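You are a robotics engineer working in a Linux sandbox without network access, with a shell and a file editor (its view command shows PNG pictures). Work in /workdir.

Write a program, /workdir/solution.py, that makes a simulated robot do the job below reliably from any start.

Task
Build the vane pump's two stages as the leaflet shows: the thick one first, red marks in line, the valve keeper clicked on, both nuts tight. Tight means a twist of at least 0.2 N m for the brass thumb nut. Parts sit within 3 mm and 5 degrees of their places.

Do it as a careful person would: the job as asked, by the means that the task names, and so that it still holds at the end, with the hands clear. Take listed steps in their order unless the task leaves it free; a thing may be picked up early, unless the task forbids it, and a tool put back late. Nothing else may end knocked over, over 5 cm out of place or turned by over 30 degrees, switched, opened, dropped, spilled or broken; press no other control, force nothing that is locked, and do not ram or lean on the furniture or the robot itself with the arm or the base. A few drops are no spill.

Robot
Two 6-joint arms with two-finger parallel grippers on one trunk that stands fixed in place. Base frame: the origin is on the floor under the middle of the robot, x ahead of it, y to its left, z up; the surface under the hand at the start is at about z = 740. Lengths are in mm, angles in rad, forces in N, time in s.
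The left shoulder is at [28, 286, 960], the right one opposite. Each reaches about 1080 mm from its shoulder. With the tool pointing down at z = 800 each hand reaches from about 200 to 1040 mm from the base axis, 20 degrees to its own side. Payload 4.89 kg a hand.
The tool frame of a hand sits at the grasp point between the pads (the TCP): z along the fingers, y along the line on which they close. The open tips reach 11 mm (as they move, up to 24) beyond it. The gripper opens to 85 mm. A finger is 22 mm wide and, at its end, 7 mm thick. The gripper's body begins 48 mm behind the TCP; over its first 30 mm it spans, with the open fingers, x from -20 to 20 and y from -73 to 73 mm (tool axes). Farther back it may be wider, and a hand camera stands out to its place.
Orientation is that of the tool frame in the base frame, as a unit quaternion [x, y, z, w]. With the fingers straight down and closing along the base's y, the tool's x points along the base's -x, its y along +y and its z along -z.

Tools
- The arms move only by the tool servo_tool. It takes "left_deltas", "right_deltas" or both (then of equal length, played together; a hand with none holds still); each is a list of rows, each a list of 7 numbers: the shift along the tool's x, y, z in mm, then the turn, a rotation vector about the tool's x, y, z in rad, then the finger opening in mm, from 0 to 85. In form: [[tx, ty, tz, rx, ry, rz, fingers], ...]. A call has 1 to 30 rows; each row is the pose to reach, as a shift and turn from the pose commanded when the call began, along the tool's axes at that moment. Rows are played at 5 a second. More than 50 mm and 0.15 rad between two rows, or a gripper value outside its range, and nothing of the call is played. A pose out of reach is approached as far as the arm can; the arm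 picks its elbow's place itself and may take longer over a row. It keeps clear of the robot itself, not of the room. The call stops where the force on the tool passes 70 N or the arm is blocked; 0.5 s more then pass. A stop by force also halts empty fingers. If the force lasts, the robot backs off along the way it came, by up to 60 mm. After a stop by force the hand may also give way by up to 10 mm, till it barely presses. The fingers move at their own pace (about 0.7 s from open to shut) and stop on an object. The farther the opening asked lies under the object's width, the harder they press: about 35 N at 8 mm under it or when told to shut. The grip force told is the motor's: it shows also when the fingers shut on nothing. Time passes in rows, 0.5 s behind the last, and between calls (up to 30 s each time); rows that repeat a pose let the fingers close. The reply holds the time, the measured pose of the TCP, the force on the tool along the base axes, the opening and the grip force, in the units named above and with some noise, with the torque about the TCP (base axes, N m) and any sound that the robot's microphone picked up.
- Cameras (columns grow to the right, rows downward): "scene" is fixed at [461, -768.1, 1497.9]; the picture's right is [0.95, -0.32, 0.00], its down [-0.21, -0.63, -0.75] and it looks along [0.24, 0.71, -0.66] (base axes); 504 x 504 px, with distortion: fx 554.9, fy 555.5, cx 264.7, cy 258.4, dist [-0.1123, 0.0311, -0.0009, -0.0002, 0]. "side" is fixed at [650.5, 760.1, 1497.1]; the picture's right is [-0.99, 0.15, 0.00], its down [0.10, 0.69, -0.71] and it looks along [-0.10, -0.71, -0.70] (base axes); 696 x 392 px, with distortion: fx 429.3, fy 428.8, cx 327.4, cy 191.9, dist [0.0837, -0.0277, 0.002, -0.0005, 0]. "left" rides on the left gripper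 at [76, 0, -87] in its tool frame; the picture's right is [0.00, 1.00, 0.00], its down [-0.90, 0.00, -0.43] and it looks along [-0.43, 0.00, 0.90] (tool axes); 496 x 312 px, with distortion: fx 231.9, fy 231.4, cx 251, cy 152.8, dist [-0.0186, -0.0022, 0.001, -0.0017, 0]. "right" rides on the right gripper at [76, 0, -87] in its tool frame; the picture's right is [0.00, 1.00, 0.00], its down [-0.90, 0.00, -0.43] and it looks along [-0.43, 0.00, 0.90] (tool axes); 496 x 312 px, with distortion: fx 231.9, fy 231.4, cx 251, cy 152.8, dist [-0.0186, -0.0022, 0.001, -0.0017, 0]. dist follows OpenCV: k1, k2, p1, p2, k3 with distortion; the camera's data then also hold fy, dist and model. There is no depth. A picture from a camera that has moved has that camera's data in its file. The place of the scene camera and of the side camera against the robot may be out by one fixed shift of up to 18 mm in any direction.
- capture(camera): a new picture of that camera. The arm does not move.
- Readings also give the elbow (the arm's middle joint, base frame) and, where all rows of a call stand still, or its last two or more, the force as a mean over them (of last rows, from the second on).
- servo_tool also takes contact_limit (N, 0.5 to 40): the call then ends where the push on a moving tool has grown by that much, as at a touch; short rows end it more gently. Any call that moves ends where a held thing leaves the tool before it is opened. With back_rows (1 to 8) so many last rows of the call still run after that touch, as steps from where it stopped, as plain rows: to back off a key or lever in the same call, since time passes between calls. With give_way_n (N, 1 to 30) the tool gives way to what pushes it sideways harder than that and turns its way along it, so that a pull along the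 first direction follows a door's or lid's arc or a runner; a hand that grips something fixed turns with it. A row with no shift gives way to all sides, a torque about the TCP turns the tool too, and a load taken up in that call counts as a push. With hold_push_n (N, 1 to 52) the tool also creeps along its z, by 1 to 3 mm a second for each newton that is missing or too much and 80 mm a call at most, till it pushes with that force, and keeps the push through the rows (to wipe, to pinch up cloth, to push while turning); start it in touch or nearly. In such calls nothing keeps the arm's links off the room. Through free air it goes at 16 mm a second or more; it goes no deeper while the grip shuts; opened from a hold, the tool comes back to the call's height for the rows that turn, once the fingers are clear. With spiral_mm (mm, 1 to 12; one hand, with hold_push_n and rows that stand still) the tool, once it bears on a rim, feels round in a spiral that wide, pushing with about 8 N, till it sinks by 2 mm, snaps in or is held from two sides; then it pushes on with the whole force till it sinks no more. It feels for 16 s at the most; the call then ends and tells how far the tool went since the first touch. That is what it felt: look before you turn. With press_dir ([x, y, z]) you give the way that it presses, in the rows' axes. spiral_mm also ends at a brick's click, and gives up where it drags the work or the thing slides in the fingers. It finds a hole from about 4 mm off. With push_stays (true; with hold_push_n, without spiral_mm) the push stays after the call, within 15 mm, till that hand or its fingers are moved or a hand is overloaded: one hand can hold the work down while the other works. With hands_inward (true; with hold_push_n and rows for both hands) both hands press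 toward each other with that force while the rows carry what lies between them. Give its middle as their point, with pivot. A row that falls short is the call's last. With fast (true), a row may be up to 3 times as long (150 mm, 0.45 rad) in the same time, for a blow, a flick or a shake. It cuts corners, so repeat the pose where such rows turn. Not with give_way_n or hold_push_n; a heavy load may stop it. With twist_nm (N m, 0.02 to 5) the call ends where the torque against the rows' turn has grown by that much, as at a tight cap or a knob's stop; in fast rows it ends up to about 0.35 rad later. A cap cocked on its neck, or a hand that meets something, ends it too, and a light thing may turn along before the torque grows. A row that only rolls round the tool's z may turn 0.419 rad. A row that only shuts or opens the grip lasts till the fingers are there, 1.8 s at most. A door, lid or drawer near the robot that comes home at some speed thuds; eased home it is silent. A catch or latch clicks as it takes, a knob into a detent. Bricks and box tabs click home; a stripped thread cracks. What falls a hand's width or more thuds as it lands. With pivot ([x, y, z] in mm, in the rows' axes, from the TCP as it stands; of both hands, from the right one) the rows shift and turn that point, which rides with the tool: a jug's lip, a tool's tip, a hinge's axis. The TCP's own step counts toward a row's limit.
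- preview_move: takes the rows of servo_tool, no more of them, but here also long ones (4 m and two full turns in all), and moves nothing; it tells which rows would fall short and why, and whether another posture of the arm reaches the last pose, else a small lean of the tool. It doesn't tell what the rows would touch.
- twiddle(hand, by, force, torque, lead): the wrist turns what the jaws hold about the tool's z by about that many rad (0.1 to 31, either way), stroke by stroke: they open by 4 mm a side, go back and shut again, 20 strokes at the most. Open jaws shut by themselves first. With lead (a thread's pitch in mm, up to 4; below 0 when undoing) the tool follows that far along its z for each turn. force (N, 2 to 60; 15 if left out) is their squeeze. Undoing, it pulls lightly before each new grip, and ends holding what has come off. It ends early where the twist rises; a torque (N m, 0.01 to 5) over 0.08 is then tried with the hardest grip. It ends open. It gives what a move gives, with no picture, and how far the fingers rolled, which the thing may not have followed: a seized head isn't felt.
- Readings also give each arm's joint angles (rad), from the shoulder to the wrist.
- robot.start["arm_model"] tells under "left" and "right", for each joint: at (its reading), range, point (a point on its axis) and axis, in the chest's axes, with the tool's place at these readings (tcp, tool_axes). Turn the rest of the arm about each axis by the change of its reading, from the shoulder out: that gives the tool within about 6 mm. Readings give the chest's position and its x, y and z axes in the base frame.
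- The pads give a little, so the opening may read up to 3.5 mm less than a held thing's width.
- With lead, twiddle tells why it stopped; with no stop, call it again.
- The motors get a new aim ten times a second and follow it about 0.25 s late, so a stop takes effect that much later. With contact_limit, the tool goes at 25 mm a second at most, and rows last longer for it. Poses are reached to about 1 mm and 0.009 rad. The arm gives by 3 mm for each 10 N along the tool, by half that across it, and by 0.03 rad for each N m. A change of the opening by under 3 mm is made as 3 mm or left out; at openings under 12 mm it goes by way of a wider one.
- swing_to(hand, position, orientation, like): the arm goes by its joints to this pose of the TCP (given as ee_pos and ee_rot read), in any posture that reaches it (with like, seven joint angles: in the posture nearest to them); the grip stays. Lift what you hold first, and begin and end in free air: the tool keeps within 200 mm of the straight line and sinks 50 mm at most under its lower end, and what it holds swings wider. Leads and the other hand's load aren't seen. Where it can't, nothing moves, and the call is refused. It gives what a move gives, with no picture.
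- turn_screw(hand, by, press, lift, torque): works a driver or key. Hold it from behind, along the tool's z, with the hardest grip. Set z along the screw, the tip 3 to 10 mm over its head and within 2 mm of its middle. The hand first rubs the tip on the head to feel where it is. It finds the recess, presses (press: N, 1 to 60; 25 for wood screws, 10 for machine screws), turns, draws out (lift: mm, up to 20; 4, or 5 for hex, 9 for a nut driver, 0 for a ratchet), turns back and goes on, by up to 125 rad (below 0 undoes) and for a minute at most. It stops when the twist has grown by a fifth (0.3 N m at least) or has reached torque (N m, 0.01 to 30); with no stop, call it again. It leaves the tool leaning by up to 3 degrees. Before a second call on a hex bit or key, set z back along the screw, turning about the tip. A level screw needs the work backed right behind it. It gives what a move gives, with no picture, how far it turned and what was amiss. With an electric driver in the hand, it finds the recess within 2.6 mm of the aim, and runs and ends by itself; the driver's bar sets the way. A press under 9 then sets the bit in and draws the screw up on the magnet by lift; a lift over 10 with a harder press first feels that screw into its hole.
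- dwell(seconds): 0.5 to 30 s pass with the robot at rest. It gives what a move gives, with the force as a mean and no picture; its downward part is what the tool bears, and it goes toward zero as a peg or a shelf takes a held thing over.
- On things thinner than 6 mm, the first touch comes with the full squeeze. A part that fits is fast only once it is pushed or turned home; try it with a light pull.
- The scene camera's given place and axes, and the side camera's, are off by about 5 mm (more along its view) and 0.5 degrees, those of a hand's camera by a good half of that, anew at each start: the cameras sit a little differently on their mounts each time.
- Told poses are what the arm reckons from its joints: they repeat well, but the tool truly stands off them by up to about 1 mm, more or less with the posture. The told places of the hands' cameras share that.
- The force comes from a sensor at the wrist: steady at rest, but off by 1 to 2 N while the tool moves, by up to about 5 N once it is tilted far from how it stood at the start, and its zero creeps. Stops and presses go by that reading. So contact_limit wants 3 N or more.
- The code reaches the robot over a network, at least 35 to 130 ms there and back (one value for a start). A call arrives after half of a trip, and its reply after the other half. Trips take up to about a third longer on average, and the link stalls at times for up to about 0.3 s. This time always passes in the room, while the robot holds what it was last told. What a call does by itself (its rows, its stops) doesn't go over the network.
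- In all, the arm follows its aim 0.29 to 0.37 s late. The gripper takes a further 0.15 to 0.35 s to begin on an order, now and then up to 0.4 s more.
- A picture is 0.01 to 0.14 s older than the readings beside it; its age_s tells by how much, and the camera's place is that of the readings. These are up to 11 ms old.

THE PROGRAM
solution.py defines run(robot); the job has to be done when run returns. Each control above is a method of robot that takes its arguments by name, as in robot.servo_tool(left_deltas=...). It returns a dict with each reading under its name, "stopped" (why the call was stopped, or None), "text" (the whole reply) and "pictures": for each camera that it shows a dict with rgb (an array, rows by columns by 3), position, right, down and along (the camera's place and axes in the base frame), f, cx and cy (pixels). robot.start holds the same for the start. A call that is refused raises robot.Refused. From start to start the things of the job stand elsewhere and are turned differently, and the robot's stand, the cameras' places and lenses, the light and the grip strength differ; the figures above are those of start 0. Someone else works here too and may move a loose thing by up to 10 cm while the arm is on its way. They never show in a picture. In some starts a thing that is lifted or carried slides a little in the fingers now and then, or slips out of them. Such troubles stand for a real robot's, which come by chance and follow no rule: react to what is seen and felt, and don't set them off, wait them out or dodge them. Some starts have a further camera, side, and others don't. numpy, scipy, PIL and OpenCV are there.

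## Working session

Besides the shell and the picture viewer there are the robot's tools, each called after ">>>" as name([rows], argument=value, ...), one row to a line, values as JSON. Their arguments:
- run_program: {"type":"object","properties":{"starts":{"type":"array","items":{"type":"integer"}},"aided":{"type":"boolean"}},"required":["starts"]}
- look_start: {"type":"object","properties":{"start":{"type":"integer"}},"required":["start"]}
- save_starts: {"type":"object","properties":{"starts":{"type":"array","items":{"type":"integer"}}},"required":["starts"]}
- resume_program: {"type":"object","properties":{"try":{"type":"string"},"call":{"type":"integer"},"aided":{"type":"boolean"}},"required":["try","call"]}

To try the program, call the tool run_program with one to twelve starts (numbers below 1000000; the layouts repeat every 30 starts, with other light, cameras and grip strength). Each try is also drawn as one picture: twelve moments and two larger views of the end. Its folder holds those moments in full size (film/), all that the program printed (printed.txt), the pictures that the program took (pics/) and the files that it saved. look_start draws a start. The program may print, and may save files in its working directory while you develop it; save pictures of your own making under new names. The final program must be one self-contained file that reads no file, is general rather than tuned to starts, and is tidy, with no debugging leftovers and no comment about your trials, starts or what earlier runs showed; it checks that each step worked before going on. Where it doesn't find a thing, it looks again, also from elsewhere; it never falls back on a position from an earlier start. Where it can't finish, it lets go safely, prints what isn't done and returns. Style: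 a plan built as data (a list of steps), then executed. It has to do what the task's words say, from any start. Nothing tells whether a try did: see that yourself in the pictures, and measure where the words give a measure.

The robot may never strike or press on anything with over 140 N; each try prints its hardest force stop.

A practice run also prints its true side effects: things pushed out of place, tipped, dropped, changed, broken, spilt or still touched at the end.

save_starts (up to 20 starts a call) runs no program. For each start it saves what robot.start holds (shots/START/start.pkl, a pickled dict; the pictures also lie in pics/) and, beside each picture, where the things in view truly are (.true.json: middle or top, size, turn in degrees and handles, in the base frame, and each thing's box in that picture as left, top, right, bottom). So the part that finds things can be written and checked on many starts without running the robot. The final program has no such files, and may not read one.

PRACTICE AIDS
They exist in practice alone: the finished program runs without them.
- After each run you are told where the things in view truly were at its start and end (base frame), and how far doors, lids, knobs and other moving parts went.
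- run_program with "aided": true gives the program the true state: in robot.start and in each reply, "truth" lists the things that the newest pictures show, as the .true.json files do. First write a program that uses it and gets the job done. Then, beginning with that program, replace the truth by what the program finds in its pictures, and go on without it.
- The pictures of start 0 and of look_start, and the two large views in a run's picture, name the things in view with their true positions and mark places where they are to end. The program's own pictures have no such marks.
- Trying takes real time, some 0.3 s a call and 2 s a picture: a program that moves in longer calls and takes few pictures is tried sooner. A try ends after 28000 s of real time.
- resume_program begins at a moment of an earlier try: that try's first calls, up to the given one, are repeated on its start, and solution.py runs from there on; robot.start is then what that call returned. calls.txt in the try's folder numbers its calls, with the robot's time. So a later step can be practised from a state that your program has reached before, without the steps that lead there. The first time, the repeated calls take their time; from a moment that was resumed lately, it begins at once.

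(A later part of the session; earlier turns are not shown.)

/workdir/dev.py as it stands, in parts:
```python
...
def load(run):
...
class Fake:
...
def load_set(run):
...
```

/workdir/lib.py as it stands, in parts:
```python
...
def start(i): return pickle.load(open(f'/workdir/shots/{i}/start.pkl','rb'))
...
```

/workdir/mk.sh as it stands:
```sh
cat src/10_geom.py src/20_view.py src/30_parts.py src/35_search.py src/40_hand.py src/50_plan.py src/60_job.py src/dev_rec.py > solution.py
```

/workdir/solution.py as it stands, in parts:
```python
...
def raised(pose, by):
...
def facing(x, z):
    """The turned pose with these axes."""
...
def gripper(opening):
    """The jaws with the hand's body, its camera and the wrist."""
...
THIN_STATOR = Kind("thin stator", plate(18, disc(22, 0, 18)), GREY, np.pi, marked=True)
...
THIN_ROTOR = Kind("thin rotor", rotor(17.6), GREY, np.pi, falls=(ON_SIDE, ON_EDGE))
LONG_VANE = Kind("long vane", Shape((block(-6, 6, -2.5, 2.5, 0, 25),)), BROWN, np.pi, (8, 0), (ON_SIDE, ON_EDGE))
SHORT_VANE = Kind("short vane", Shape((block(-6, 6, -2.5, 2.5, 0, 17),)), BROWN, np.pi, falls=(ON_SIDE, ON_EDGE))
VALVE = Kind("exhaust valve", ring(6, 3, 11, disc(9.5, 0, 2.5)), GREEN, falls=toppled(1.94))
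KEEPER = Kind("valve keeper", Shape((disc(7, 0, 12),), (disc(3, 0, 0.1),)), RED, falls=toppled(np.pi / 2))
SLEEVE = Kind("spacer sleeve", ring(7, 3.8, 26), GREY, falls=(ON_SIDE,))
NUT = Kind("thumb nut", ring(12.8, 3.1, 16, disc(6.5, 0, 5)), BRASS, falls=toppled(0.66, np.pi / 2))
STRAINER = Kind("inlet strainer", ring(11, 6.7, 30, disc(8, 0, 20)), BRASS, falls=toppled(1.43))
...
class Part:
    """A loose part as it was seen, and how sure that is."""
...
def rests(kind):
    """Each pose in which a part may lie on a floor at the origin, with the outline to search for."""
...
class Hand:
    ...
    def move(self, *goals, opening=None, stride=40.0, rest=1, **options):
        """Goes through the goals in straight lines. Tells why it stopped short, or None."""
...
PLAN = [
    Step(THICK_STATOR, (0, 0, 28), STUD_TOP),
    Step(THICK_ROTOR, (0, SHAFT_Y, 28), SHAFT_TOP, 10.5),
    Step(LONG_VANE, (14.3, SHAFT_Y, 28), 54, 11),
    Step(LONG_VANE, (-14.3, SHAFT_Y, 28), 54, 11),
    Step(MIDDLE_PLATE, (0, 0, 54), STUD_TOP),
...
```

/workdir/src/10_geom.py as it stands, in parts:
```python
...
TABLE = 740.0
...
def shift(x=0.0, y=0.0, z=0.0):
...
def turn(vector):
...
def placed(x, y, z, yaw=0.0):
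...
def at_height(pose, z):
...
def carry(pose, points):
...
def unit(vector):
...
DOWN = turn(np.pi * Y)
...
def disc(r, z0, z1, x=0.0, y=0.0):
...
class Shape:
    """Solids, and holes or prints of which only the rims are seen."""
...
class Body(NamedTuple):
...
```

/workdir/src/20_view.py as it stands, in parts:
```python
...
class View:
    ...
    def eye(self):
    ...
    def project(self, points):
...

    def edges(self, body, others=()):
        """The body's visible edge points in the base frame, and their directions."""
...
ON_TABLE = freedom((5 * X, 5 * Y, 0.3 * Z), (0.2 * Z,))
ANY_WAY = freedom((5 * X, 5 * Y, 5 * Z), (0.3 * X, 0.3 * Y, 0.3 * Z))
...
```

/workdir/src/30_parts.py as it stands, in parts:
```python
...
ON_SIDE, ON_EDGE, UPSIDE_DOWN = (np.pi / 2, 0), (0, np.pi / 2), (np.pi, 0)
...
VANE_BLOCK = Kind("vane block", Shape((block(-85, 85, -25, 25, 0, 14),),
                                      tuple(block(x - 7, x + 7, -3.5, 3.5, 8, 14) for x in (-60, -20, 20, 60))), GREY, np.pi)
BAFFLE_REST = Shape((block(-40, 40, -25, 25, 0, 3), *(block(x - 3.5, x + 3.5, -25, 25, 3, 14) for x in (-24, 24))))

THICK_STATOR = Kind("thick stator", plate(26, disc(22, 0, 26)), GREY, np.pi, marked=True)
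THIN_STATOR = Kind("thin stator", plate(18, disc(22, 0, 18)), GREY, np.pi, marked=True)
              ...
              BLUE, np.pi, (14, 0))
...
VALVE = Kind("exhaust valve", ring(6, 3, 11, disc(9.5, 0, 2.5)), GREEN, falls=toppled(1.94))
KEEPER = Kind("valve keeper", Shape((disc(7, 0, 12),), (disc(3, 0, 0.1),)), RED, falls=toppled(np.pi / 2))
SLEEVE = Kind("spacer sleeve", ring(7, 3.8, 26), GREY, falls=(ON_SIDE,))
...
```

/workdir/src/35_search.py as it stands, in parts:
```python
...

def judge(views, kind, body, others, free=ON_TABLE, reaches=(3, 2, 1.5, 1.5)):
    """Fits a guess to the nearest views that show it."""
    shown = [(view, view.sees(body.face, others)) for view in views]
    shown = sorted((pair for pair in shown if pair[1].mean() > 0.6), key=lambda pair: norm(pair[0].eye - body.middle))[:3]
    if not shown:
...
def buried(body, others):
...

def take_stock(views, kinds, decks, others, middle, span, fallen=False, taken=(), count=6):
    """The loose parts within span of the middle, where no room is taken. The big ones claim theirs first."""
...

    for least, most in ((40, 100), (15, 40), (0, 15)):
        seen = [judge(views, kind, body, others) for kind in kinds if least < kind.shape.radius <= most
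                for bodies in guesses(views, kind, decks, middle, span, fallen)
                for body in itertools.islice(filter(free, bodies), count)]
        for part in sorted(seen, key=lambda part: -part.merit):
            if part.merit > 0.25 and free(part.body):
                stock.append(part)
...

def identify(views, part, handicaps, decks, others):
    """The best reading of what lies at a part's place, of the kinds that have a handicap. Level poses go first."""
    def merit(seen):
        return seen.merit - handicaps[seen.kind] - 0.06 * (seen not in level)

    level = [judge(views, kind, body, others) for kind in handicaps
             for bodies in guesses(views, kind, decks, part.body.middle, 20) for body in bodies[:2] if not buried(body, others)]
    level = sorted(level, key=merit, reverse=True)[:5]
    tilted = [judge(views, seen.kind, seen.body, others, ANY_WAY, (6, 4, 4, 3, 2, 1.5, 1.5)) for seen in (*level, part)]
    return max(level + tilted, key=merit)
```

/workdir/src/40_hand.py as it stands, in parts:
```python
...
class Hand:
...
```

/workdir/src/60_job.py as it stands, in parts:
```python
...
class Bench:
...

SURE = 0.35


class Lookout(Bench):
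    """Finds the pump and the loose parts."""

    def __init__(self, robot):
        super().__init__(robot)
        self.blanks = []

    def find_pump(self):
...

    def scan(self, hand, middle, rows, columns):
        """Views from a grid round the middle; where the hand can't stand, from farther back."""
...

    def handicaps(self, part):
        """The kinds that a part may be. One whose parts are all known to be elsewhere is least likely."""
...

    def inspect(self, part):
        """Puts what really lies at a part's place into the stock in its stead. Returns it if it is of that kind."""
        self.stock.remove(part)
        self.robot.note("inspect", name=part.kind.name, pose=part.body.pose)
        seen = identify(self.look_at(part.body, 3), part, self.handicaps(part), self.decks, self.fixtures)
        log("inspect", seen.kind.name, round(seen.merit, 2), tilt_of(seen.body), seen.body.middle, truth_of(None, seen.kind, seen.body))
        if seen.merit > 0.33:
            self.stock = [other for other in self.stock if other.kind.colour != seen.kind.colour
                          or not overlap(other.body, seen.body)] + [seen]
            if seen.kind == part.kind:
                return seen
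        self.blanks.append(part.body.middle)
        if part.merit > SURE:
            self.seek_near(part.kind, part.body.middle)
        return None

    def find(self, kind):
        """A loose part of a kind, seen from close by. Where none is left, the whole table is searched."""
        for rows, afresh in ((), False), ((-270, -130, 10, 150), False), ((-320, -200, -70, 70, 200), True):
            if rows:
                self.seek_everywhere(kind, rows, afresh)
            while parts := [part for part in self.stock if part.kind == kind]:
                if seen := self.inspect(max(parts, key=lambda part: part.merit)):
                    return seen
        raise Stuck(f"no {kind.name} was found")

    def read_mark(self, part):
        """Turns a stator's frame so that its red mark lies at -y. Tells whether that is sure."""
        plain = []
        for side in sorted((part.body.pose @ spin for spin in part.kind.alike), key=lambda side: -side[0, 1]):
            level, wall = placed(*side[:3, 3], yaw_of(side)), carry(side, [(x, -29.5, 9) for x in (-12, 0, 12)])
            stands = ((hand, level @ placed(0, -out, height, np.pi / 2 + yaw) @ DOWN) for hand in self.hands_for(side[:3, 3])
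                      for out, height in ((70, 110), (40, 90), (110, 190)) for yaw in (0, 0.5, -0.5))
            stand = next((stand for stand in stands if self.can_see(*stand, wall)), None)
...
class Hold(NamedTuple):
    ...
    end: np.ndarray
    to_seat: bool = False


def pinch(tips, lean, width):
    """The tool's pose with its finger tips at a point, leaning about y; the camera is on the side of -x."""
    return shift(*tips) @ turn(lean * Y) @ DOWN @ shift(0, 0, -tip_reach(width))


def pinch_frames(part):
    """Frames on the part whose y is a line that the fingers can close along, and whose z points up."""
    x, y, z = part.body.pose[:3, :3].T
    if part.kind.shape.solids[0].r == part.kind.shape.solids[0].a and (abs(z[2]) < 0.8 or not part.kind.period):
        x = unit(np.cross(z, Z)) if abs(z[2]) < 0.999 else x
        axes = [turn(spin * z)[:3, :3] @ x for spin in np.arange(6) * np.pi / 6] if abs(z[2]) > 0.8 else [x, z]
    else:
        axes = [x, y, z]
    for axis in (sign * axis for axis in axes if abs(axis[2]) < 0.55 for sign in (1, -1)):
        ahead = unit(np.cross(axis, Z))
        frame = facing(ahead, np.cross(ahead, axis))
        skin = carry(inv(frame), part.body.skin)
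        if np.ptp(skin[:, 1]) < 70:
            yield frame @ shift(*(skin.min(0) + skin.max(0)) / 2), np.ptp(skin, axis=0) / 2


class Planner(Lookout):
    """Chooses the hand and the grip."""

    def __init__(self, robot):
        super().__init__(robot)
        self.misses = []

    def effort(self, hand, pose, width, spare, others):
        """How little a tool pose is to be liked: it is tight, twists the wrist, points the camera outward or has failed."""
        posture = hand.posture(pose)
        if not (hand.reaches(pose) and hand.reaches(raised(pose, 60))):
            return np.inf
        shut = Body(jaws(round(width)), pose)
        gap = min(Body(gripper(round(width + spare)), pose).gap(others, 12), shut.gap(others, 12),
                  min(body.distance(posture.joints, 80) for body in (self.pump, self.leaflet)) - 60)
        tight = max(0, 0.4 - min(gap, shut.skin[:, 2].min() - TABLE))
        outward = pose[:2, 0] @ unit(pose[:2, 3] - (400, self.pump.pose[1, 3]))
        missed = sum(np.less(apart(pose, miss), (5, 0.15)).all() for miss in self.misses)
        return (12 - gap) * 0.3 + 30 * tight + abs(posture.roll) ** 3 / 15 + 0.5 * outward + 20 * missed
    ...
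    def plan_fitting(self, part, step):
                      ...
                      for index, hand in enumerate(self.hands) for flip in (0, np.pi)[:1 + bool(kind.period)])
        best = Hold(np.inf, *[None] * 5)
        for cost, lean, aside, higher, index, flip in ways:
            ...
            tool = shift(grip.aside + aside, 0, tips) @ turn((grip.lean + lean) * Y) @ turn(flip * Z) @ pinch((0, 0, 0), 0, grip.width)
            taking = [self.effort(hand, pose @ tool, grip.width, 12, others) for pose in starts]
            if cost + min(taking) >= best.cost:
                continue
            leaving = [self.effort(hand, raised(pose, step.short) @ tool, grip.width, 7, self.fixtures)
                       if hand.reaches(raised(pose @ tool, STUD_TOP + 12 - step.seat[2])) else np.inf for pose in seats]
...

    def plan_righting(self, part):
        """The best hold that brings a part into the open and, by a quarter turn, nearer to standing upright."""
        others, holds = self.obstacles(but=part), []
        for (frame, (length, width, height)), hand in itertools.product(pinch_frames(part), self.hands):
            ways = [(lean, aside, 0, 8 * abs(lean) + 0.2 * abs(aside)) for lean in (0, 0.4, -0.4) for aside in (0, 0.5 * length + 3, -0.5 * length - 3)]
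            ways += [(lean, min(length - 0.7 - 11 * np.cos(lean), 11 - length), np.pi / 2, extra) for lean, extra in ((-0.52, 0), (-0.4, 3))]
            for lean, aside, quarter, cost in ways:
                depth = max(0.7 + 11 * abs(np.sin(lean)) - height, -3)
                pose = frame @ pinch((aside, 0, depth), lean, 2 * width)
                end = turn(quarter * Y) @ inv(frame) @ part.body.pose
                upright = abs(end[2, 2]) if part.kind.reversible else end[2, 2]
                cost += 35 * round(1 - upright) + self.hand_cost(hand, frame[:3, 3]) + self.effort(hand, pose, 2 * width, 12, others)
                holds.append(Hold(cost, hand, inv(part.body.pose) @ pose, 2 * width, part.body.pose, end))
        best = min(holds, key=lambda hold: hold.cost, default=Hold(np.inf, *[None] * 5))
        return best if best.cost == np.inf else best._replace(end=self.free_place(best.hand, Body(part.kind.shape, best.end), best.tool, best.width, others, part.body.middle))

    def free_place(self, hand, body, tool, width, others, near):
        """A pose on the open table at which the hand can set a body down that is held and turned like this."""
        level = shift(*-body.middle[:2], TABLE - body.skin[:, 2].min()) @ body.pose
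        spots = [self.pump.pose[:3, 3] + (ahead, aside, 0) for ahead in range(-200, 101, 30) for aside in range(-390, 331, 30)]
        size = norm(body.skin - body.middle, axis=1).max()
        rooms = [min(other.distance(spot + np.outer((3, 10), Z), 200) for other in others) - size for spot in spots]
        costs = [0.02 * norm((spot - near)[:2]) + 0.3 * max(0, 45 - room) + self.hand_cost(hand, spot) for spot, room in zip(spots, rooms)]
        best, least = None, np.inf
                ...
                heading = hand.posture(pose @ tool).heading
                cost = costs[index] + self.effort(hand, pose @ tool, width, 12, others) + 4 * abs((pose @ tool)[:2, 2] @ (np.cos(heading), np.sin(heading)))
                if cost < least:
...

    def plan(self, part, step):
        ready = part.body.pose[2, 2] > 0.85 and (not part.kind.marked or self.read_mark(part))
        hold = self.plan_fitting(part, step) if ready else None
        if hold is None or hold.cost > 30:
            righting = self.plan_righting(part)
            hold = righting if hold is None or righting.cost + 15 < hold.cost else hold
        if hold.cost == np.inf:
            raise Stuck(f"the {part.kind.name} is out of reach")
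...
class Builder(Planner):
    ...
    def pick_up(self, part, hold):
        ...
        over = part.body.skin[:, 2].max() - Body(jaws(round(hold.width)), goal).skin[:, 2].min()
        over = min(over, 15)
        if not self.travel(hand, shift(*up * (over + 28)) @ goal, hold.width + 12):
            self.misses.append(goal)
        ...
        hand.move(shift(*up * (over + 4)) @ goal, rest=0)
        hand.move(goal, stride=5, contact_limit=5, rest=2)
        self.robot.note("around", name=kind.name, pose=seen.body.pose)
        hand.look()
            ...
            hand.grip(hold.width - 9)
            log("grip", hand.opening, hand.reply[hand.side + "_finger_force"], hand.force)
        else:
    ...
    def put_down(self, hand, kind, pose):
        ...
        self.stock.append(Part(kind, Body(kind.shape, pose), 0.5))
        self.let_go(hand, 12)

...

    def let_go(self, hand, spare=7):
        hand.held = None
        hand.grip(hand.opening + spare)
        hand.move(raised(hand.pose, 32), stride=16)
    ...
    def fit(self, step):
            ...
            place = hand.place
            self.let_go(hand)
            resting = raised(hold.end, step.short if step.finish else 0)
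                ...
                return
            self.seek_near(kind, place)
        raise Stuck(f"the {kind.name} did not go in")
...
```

```bash
cd /workdir; python - <<'E'
p='src/30_parts.py'; s=open(p).read()
s=s.replace("Shape((disc(7, 0, 12),), (disc(3, 0, 0.1),))","Shape((disc(6.9, 0, 10.6), disc(5.6, 10.6, 12)), (disc(3, 0, 0.1),))")
s=s.replace("GREY, np.pi, marked=True)","GREY, np.pi, falls=(ON_SIDE,), marked=True)")
open(p,'w').write(s)

p='src/20_view.py'; s=open(p).read()
s=s.replace('''    def edges(self, body, others=()):''','''    def forget(self, earlier):
        """Blinds the view to the edges that an earlier one from the same place shows too."""
        table = [(self.eye[0] + ahead, self.eye[1] + aside, TABLE + 10) for ahead in (0, 100, 200) for aside in (-150, 0, 150)]
        mapping = cv2.findHomography(earlier.project(table), self.project(table))[0]
        before = cv2.warpPerspective(earlier.smooth, mapping, self.rgb.shape[1::-1], borderMode=cv2.BORDER_REPLICATE)
        now, before = (np.log(image + 12) for image in (self.smooth, before))
        before += cv2.GaussianBlur(now - before, (0, 0), 12)
        around = np.ones((3, 3), np.uint8)
        change = np.maximum(now - cv2.dilate(before, around), cv2.erode(before, around) - now).clip(0).max(2)
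        change = cv2.dilate(cv2.GaussianBlur(change, (0, 0), 1.2), np.ones((7, 7), np.uint8))
        self.grain_of_edges = self.grain_of_edges * (change / (np.median(change) + 0.01) - 1.5).clip(0, 1)[..., None]

    def edges(self, body, others=()):''')
open(p,'w').write(s)

p='src/35_search.py'; s=open(p).read()
s=s.replace("def judge(views, kind, body, others, free=ON_TABLE, reaches=(3, 2, 1.5, 1.5)):","def judge(views, kind, body, others, free=ON_TABLE, reaches=(3, 2, 1.5, 1.5)):")
s=s.replace("key=lambda pair: norm(pair[0].eye - body.middle))[:3]","key=lambda pair: norm(pair[0].eye - body.middle))[:4]")
s=s.replace("def take_stock(views, kinds, decks, others, middle, span, fallen=False, taken=(), count=6):","def take_stock(views, kinds, decks, others, middle, span, fallen=False, taken=(), least=0.25):")
s=s.replace('''    for least, most in ((40, 100), (15, 40), (0, 15)):
        seen = [judge(views, kind, body, others) for kind in kinds if least < kind.shape.radius <= most''','''    for smallest, biggest in ((40, 100), (15, 40), (0, 15)):
        seen = [judge(views, kind, body, others) for kind in kinds if smallest < kind.shape.radius <= biggest''')
s=s.replace("itertools.islice(filter(free, bodies), count)","itertools.islice(filter(free, bodies), 6)").replace("part.merit > 0.25 and","part.merit > least and")
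old=s[s.index('def identify('):]
s=s.replace(old,'''def identify(views, part, handicaps, decks, others):
    """The best reading of what lies at a part's place, and its lead over any quite different one.

    Each kind that it may be has its handicap, and level poses go before leaning ones.
    """
    def merit(seen):
        return seen.merit - handicaps[seen.kind] - 0.06 * (seen not in level) - buried(seen.body, others)

    def differs(seen):
        along = seen.body.pose[:3, 2] @ best.body.pose[:3, 2]
        return seen.kind != best.kind or (abs(along) if best.kind.reversible else along) < 0.8

    level = [judge(views, kind, body, others) for kind in handicaps
             for bodies in guesses(views, kind, decks, part.body.middle, 20) for body in bodies[:2] if not buried(body, others)]
    level = sorted(level, key=merit, reverse=True)
    tilted = [judge(views, seen.kind, seen.body, others, ANY_WAY, (6, 4, 4, 3, 2, 1.5, 1.5)) for seen in (*level[:5], part)]
    best = max(level + tilted, key=merit)
    return best, merit(best) - max(map(merit, filter(differs, level + tilted)), default=0)
''')
open(p,'w').write(s)

p='src/60_job.py'; s=open(p).read()
s=s.replace('''        super().__init__(robot)
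        self.blanks = []
''','''        super().__init__(robot)
        self.overview, self.blanks = [], []
''')
old=s[s.index('    def scan(self'):s.index('    def handicaps(')]
s=s.replace(old,'''    def survey(self, hand, ahead):
        """Views from a grid over the hand's side of the table; where the hand can't stand, from farther back."""
        x, y = self.pump.pose[:2, 3]
        rows, views = np.arange(x + ahead, 360, -140), []
        for index, aside in enumerate((110, 300) if hand.sign > 0 else (-60, -240, -420)):
            for row in rows[::-(-1) ** index]:
                poses = (shift(row - back, y + aside, TABLE + 195) @ DOWN for back in (0, 30, 60))
                pose = next((pose for pose in poses if self.can_stand(hand, pose)), None)
                views += [] if pose is None else [self.look_from(hand, pose)]
        return views

    def get_ready(self):
        """Finds the pump, the leaflet, the loose parts and their holders."""
        self.find_pump()
        views = self.overview
        for hand in self.hands[::-1]:
            self.calibrate(hand, first=not views)
            views += self.survey(hand, 80)
        self.find_leaflet(views)
        middle, span = self.pump.pose[:2, 3] + (10, -50), (320, 540)
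        self.holders = [part.body for part in take_stock(views, [VANE_BLOCK], [], self.fixtures, middle, span)[:1]]
        self.stock = take_stock(views, KINDS, self.decks[:1], self.fixtures, middle, span)
        self.holders += [Body(BAFFLE_REST, at_height(part.body.pose, TABLE)) for part in self.stock
                         if part.kind == BAFFLE and part.body.pose[2, 3] > TABLE + 12]
        log("holders", [b.pose[:3, 3] for b in self.holders], len(self.stock))

    def seek(self, kind, afresh=False):
        """Searches the table for parts of a kind, however they lie, and adds them to the stock.

        It looks for what has changed since the overview; or afresh, from other places, and no finding rules a place out.
        """
        self.robot.note("everywhere", name=kind.name, afresh=afresh)
        if afresh:
            views = [view for hand in self.hands for view in self.survey(hand, 150)]
            self.blanks, taken = [], []
        else:
            earlier = self.overview[::1 if self.busy is self.overview[0].hand else -1]
            views = [self.look_from(view.hand, view.tool) for view in earlier]
            for view, before in zip(views, earlier):
                view.forget(before)
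            taken = [part.body for part in self.stock if part.merit > SURE and part.kind.shape.radius < 1.5 * kind.shape.radius]
        middle = self.pump.pose[:2, 3] + (-50, -50)
        seen = take_stock(views, [kind], self.decks, self.fixtures, middle, (380, 600), True, taken, 0.25 if afresh else 0.12)
        seen = [part for part in seen if all(norm(part.body.middle - blank) > 10 for blank in self.blanks)][:4]
        log("seek", afresh, [(part.body.middle, round(part.merit, 2), tilt_of(part.body)) for part in seen], truth_all(kind))
        self.stock += seen

    def look_at(self, body, count, stands=HIGH_STANDS):
        """Views of a body from different sides, as many as can be had."""
        views, points = [], body.face
        place = np.array([*body.middle[:2], points[:, 2].mean()])
        for hand, stand in itertools.product(self.hands_for(place), stands):
            pose = shift(*place) @ stand
            sight = unit(carry(pose, CAMERA[:3, 3]) - place)
            if all(norm(sight - unit(view.eye - place)) > 0.35 for view in views) and self.can_see(hand, pose, points):
                views.append(self.look_from(hand, pose))
                if len(views) == count:
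                    break
        return views

''')
s=s.replace('''SURE = 0.35
''','''SURE = 0.35
HIGH_STANDS = [placed(0, 0, height, yaw) @ shift(*offset) @ DOWN for height in (90, 150) for yaw in (0, 0.8, -0.8, 1.6, -1.6)
               for offset in ((0, 65), (0, -65), (55, 0), (-70, 0))]
LOW_STANDS = [placed(0, 0, height, yaw) @ shift(80 - height) @ turn(-0.6 * Y) @ DOWN for height in (55, 90)
              for yaw in (-2.3, -0.8, 0.8, 2.3, 1.6, 0, -1.6)]
''')
old=s[s.index('    def inspect(self'):s.index('    def read_mark(')]
s=s.replace(old,'''    def inspect(self, part):
        """Puts what really lies at a part's place into the stock in its stead. Returns it if it is of that kind."""
        self.stock.remove(part)
        self.robot.note("inspect", name=part.kind.name, pose=part.body.pose)
        handicaps = self.handicaps(part)
        views = self.look_at(part.body, 3)
        seen, lead = identify(views, part, handicaps, self.decks, self.fixtures)
        log("inspect", seen.kind.name, round(seen.merit, 2), tilt_of(seen.body), seen.body.middle, "lead", round(lead, 2), truth_of(None, seen.kind, seen.body))
        if seen.merit > 0.2 and lead < 0.15 and seen.kind.shape.radius < 40:
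            self.robot.note("closer", name=part.kind.name, pose=seen.body.pose)
            views += self.look_at(seen.body, 4, LOW_STANDS)
            seen, lead = identify(views, seen, handicaps, self.decks, self.fixtures)
            log("inspect", seen.kind.name, round(seen.merit, 2), tilt_of(seen.body), seen.body.middle, "closer", len(views) - 3, round(lead, 2), truth_of(None, seen.kind, seen.body))
        if seen.merit > 0.3:
            self.stock = [other for other in self.stock if other.kind.colour != seen.kind.colour
                          or other.kind not in handicaps or not overlap(other.body, seen.body)] + [seen]
            if seen.kind == part.kind:
                return seen
        self.blanks.append(part.body.middle)
        return None

    def find(self, kind):
        """A loose part of a kind, seen from close by. Where none is left, the table is searched."""
        for attempt in range(3):
            if attempt:
                self.seek(kind, afresh=attempt > 1)
            while parts := [part for part in self.stock if part.kind == kind]:
                if seen := self.inspect(max(parts, key=lambda part: part.merit)):
                    self.stock = [part for part in self.stock if part.kind != kind or part.merit > 0.3]
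                    return seen
        raise Stuck(f"no {kind.name} was found")

''')
s=s.replace("self.seek_near(kind, place)","self.seek(kind)")
open(p,'w').write(s)
E
grep -n "seek_near\|seek_every" src/60_job.py
```

```text
(no output)
```

```bash
cd /workdir; python - <<'E'
p='src/60_job.py'; s=open(p).read()
s=s.replace(" and part.kind.shape.radius < 1.5 * kind.shape.radius]","]")
old=s[s.index('def pinch_frames'):s.index('class Planner')]
s=s.replace(old,'''def pinch_frames(part):
    """Frames on the part whose y is a line that the fingers can close along, and whose z points up."""
    x, y, z = part.body.pose[:3, :3].T
    if part.kind.shape.solids[0].r == part.kind.shape.solids[0].a and (abs(z[2]) < 0.95 or not part.kind.period):
        x = unit(np.cross(z, Z)) if abs(z[2]) < 0.999 else x
        axes = [turn(spin * z)[:3, :3] @ x for spin in np.arange(6) * np.pi / 6] if abs(z[2]) > 0.95 else [x, z]
    else:
        axes = [x, y, z]
    for axis in (sign * axis for axis in axes if abs(axis[2]) < 0.55 for sign in (1, -1)):
        ahead = unit(np.cross(axis, Z))
        frame = facing(ahead, np.cross(ahead, axis))
        skin = carry(inv(frame), part.body.skin)
        if np.ptp(skin[:, 1]) < 70:
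            yield frame @ shift(*(skin.min(0) + skin.max(0)) / 2)


def bite(skin, lean, aside, tipping):
    """The finger tips' best place on a part, and how far the pads then reach over it.

    The part's skin is given in a pinch frame. The tips clear the floor, also once the part is tipped about y.
    """
    touched = skin[abs(skin[:, 1]) > skin[:, 1].max() - 0.8] * (1, 0, 1)
    patch = touched.min(0) + np.ptp(touched, axis=0) * np.mgrid[0:1:5j, 0:1, 0:1:5j].reshape(3, -1).T
    across, _, back = turn(lean * Y)[:3, :3].T
    steps = np.mgrid[-14:14:0.4, 0:1, -8:14:0.4].reshape(3, -1).T
    tips = patch.mean(0) + aside * X - 3 * back + steps
    depth = np.minimum(11 - abs((patch - tips[:, None]) @ across), (patch - tips[:, None]) @ back).max(1)
    for up, margin in ((Z, 0.4), (carry(turn(-tipping * Y), Z), -0.6)):
        depth[tips @ up - 11 * abs(across @ up) < (skin @ up).min() + margin] = -99
    best = np.argmax(depth.clip(None, 5) - 0.1 * norm(steps, axis=1))
    return tips[best], depth[best]


''')
old=s[s.index('    def plan_righting'):s.index('    def free_place')]
s=s.replace(old,'''    def plan_righting(self, part):
        """The best hold that brings a part into the open and, by a quarter turn at most, nearer to standing upright."""
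        others, holds = self.obstacles(but=part), []
        for frame in pinch_frames(part):
            local = Body(part.kind.shape, inv(frame) @ part.body.pose)
            width, needed = np.ptp(local.skin[:, 1]), -np.arctan2(local.pose[0, 2], local.pose[2, 2])
            needed = needed % np.pi if part.kind.reversible else (needed + 2.6) % (2 * np.pi) - 2.6
            ways = [(lean, aside, 0, 8 * abs(lean) + 0.2 * abs(aside)) for lean in (0, 0.4, -0.4) for aside in (0, 7, -7, 14, -14)]
            if needed > 0.2:
                tipping = min(needed, np.pi / 2)
                ways += [(more - tipping / 3, 0, tipping, 10 * abs(more)) for more in (0, 0.16, -0.16)]
            for lean, aside, tipping, cost in ways:
                tips, depth = bite(local.skin, lean, aside, tipping)
                pose, end = frame @ pinch(tips, lean, width), turn(tipping * Y) @ local.pose
                cost += 35 * (1 - (abs(end[2, 2]) if part.kind.reversible else end[2, 2])) + 6 * max(0, 4.2 - depth) ** 2
                holds += [Hold(cost + self.hand_cost(hand, frame[:3, 3]) + self.effort(hand, pose, width, others), hand,
                               inv(part.body.pose) @ pose, width, part.body.pose, end) for hand in self.hands]
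        best = min(holds, key=lambda hold: hold.cost, default=NO_HOLD)
        if best.cost == np.inf:
            return best
        return best._replace(end=self.free_place(best.hand, Body(part.kind.shape, best.end), best.tool, best.width, others, part.body.middle))

''')
s=s.replace('''    to_seat: bool = False

''','''    to_seat: bool = False


NO_HOLD = Hold(np.inf, None, None, None, None, None)
SPARE = 8

''')
s=s.replace("best = Hold(np.inf, *[None] * 5)","best = NO_HOLD")
s=s.replace("def effort(self, hand, pose, width, spare, others):","def effort(self, hand, pose, width, others):").replace("gripper(round(width + spare))","gripper(round(width + SPARE))")
s=s.replace("grip.width, 12, others)","grip.width, others)").replace("grip.width, 7, self.fixtures)","grip.width, self.fixtures)").replace("pose @ tool, width, 12, others)","pose @ tool, width, others)")
s=s.replace("hold.width + 12","hold.width + SPARE").replace("self.let_go(hand, 12)","self.let_go(hand)").replace("def let_go(self, hand, spare=7):","def let_go(self, hand):").replace("hand.opening + spare","hand.opening + SPARE")
old=s[s.index('    def plan(self'):s.index('        if hold.cost == np.inf:')]
s=s.replace(old,'''    def plan(self, part, step):
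        ready = part.body.pose[2, 2] > 0.7 and (not part.kind.marked or self.read_mark(part))
        hold = self.plan_fitting(part, step) if ready else NO_HOLD
        if hold.cost > 30:
            righting = self.plan_righting(part)
            hold = righting if righting.cost + 15 < hold.cost else hold
''')
s=s.replace('''        hand.move(goal, stride=5, contact_limit=5, rest=2)
        self.robot.note("around"''','''        hand.move(raised(goal, -1.2 if over > np.ptp(part.body.skin[:, 2]) - 1 else 0), stride=5, contact_limit=4, rest=2)
        self.robot.note("around"''')
s=s.replace('''        over = min(over, 15)
''','''        to_floor, over = over > np.ptp(part.body.skin[:, 2]) - 1, min(over, 15)
''').replace("-1.2 if over > np.ptp(part.body.skin[:, 2]) - 1 else 0","-1.2 * to_floor")
s=s.replace('''            log("grip", hand.opening,''','''            log("grip", hand.opening, "dz", round(hand.place[2] - goal[2, 3], 1),''')
open(p,'w').write(s)
E
sh mk.sh; cat > t29.py <<'E'
import numpy as np, solution as S, time
from solution import *
from dev import *
R=load('020_start22'); job=Builder(Fake(R[0][2])); D=load_set('020_start22'); job.pump=D['job'].pump; job.leaflet=D['job'].leaflet; job.holders=D['job'].holders
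S.log=lambda *a:None
x,y=job.pump.pose[:2,3]
for k in (SHORT_VANE,LONG_VANE,VALVE,KEEPER,SLEEVE,NUT,STRAINER,THIN_ROTOR,THIN_STATOR):
    step=[s for s in PLAN if s.kind==k][0]
    for rest,_ in rests(k)[1:]:
        if rest[1,2]>0.01 and not k.reversible: continue
        o=[]
        for yaw in (0,1,2,3.3,5):
            part=Part(k,Body(k.shape,placed(x-30,y-210,740,yaw)@rest),.6); job.stock=[part]; t=time.time()
            h=job.plan(part,step); T=h.start@h.tool; E=h.end@h.tool
            o.append(f"{h.cost:.0f}/{'S' if h.to_seat else round(h.end[2,2],1)}/{np.degrees(np.arccos(-T[2,2])):.0f}>{np.degrees(np.arccos(-E[2,2])):.0f}")
        print(k.name,tilt_of(part.body),'w%.0f'%h.width,' '.join(o),'%.1fs'%(time.time()-t))
E
python t29.py
```

```text
short vane 90 w12 7/1.0/30>60 6/-1.0/30>60 7/-1.0/30>60 7/1.0/30>60 7/1.0/30>60 1.0s
short vane 90 w5 1/-1.0/30>60 1/-1.0/30>60 1/1.0/30>60 1/1.0/30>60 1/-1.0/30>60 1.0s
long vane 90 w12 7/1.0/30>60 6/-1.0/30>60 6/-1.0/30>60 6/1.0/30>60 6/1.0/30>60 0.6s
long vane 90 w5 1/-1.0/30>60 1/-1.0/30>60 1/1.0/30>60 1/1.0/30>60 1/-1.0/30>60 0.6s
exhaust valve 111 w19 4/0.9/30>60 5/0.9/30>60 7/0.9/30>60 3/0.9/30>60 3/0.9/30>60 0.9s
exhaust valve 180 w19 36/-0.0/30>60 36/-0.0/30>60 36/-0.0/30>60 36/-0.0/30>60 36/-0.0/30>60 1.8s
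valve keeper 90 w14 3/1.0/21>69 4/1.0/21>69 7/1.0/21>69 3/1.0/21>69 2/1.0/21>69 0.9s
valve keeper 180 w14 36/-0.0/30>60 36/-0.0/30>60 36/-0.0/30>60 36/-0.0/30>60 36/-0.0/30>60 2.0s
spacer sleeve 90 w14 2/1.0/30>60 1/-1.0/30>60 1/-1.0/30>60 1/1.0/30>60 1/1.0/30>60 0.7s
thumb nut 38 w26 1/S/38>0 1/S/38>0 1/S/38>0 1/S/38>0 3/S/38>0 0.1s
thumb nut 90 w26 2/1.0/30>60 3/1.0/30>60 5/1.0/30>60 1/1.0/30>60 1/1.0/30>60 1.0s
thumb nut 180 w26 36/-0.0/30>60 36/-0.0/30>60 36/-0.0/30>60 36/-0.0/30>60 36/-0.0/30>60 1.7s
inlet strainer 82 w22 2/1.0/27>55 3/1.0/27>55 5/1.0/27>55 1/1.0/27>55 1/1.0/27>55 0.6s
inlet strainer 180 w22 36/-0.0/30>60 36/-0.0/30>60 36/-0.0/30>60 36/-0.0/30>60 36/-0.0/30>60 2.1s
thin rotor 90 w36 1/-1.0/30>60 1/-1.0/30>60 1/-1.0/30>60 1/1.0/30>60 1/1.0/30>60 1.1s
thin rotor 90 w36 1/-1.0/30>60 1/-1.0/30>60 1/1.0/30>60 1/1.0/30>60 1/-1.0/30>60 1.1s
thin stator 90 w18 36/0.0/0>0 36/0.0/0>0 36/0.0/0>0 36/0.0/0>0 36/0.0/0>0 0.4s
```

```bash
cd /workdir && ls && wc -l src/* && cat mk.sh mkd.sh && ls runs | tail -20
```

```text
calib.pkl
dev.py
film.py
fl.sh
hist.py
lib.py
log.txt
m1.py
m2.py
m3.py
m4.py
mk.sh
mkd.sh
mkset.py
mot.py
old
pics
rt.py
runs
scene3.pkl
sets
shots
sm.sh
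solution.py
src
st.py
start0
t1.py
t10.py
t11.py
t12.py
t13.py
t14.py
t15.py
t16.py
t17.py
t18.py
t19.py
t2.py
t20.py
t21.py
t22.py
t23.py
t24.py
t25.py
t26.py
t27.py
t28.py
t29.py
t3.py
t4.py
t5.py
t6.py
t7.py
t8.py
t9.py
v
  291 src/10_geom.py
  182 src/20_view.py
   99 src/30_parts.py
  176 src/35_search.py
  111 src/40_hand.py
   54 src/50_plan.py
  630 src/60_job.py
   74 src/dev_drill.py
   75 src/dev_rec.py
  122 src/x_exp1.py
   24 src/x_run.py
 1838 total
cat src/10_geom.py src/20_view.py src/30_parts.py src/35_search.py src/40_hand.py src/50_plan.py src/60_job.py src/dev_rec.py > solution.py
# mkd.sh MODE SEED 'CHANCE dict'
sh mk.sh; cat src/dev_drill.py >> solution.py; printf '\n\nMODE, SEED, CHANCE = "%s", %s, %s\n' "$1" "$2" "$3" >> solution.py
017_start2
018_start11
018_start12
018_start3
018_start4
018_start5
018_start7
018_start8
018_start9
019_start12
019_start19
019_start4
019_start5
019_start7
020_start15
020_start17
020_start18
020_start20
020_start21
020_start22
```

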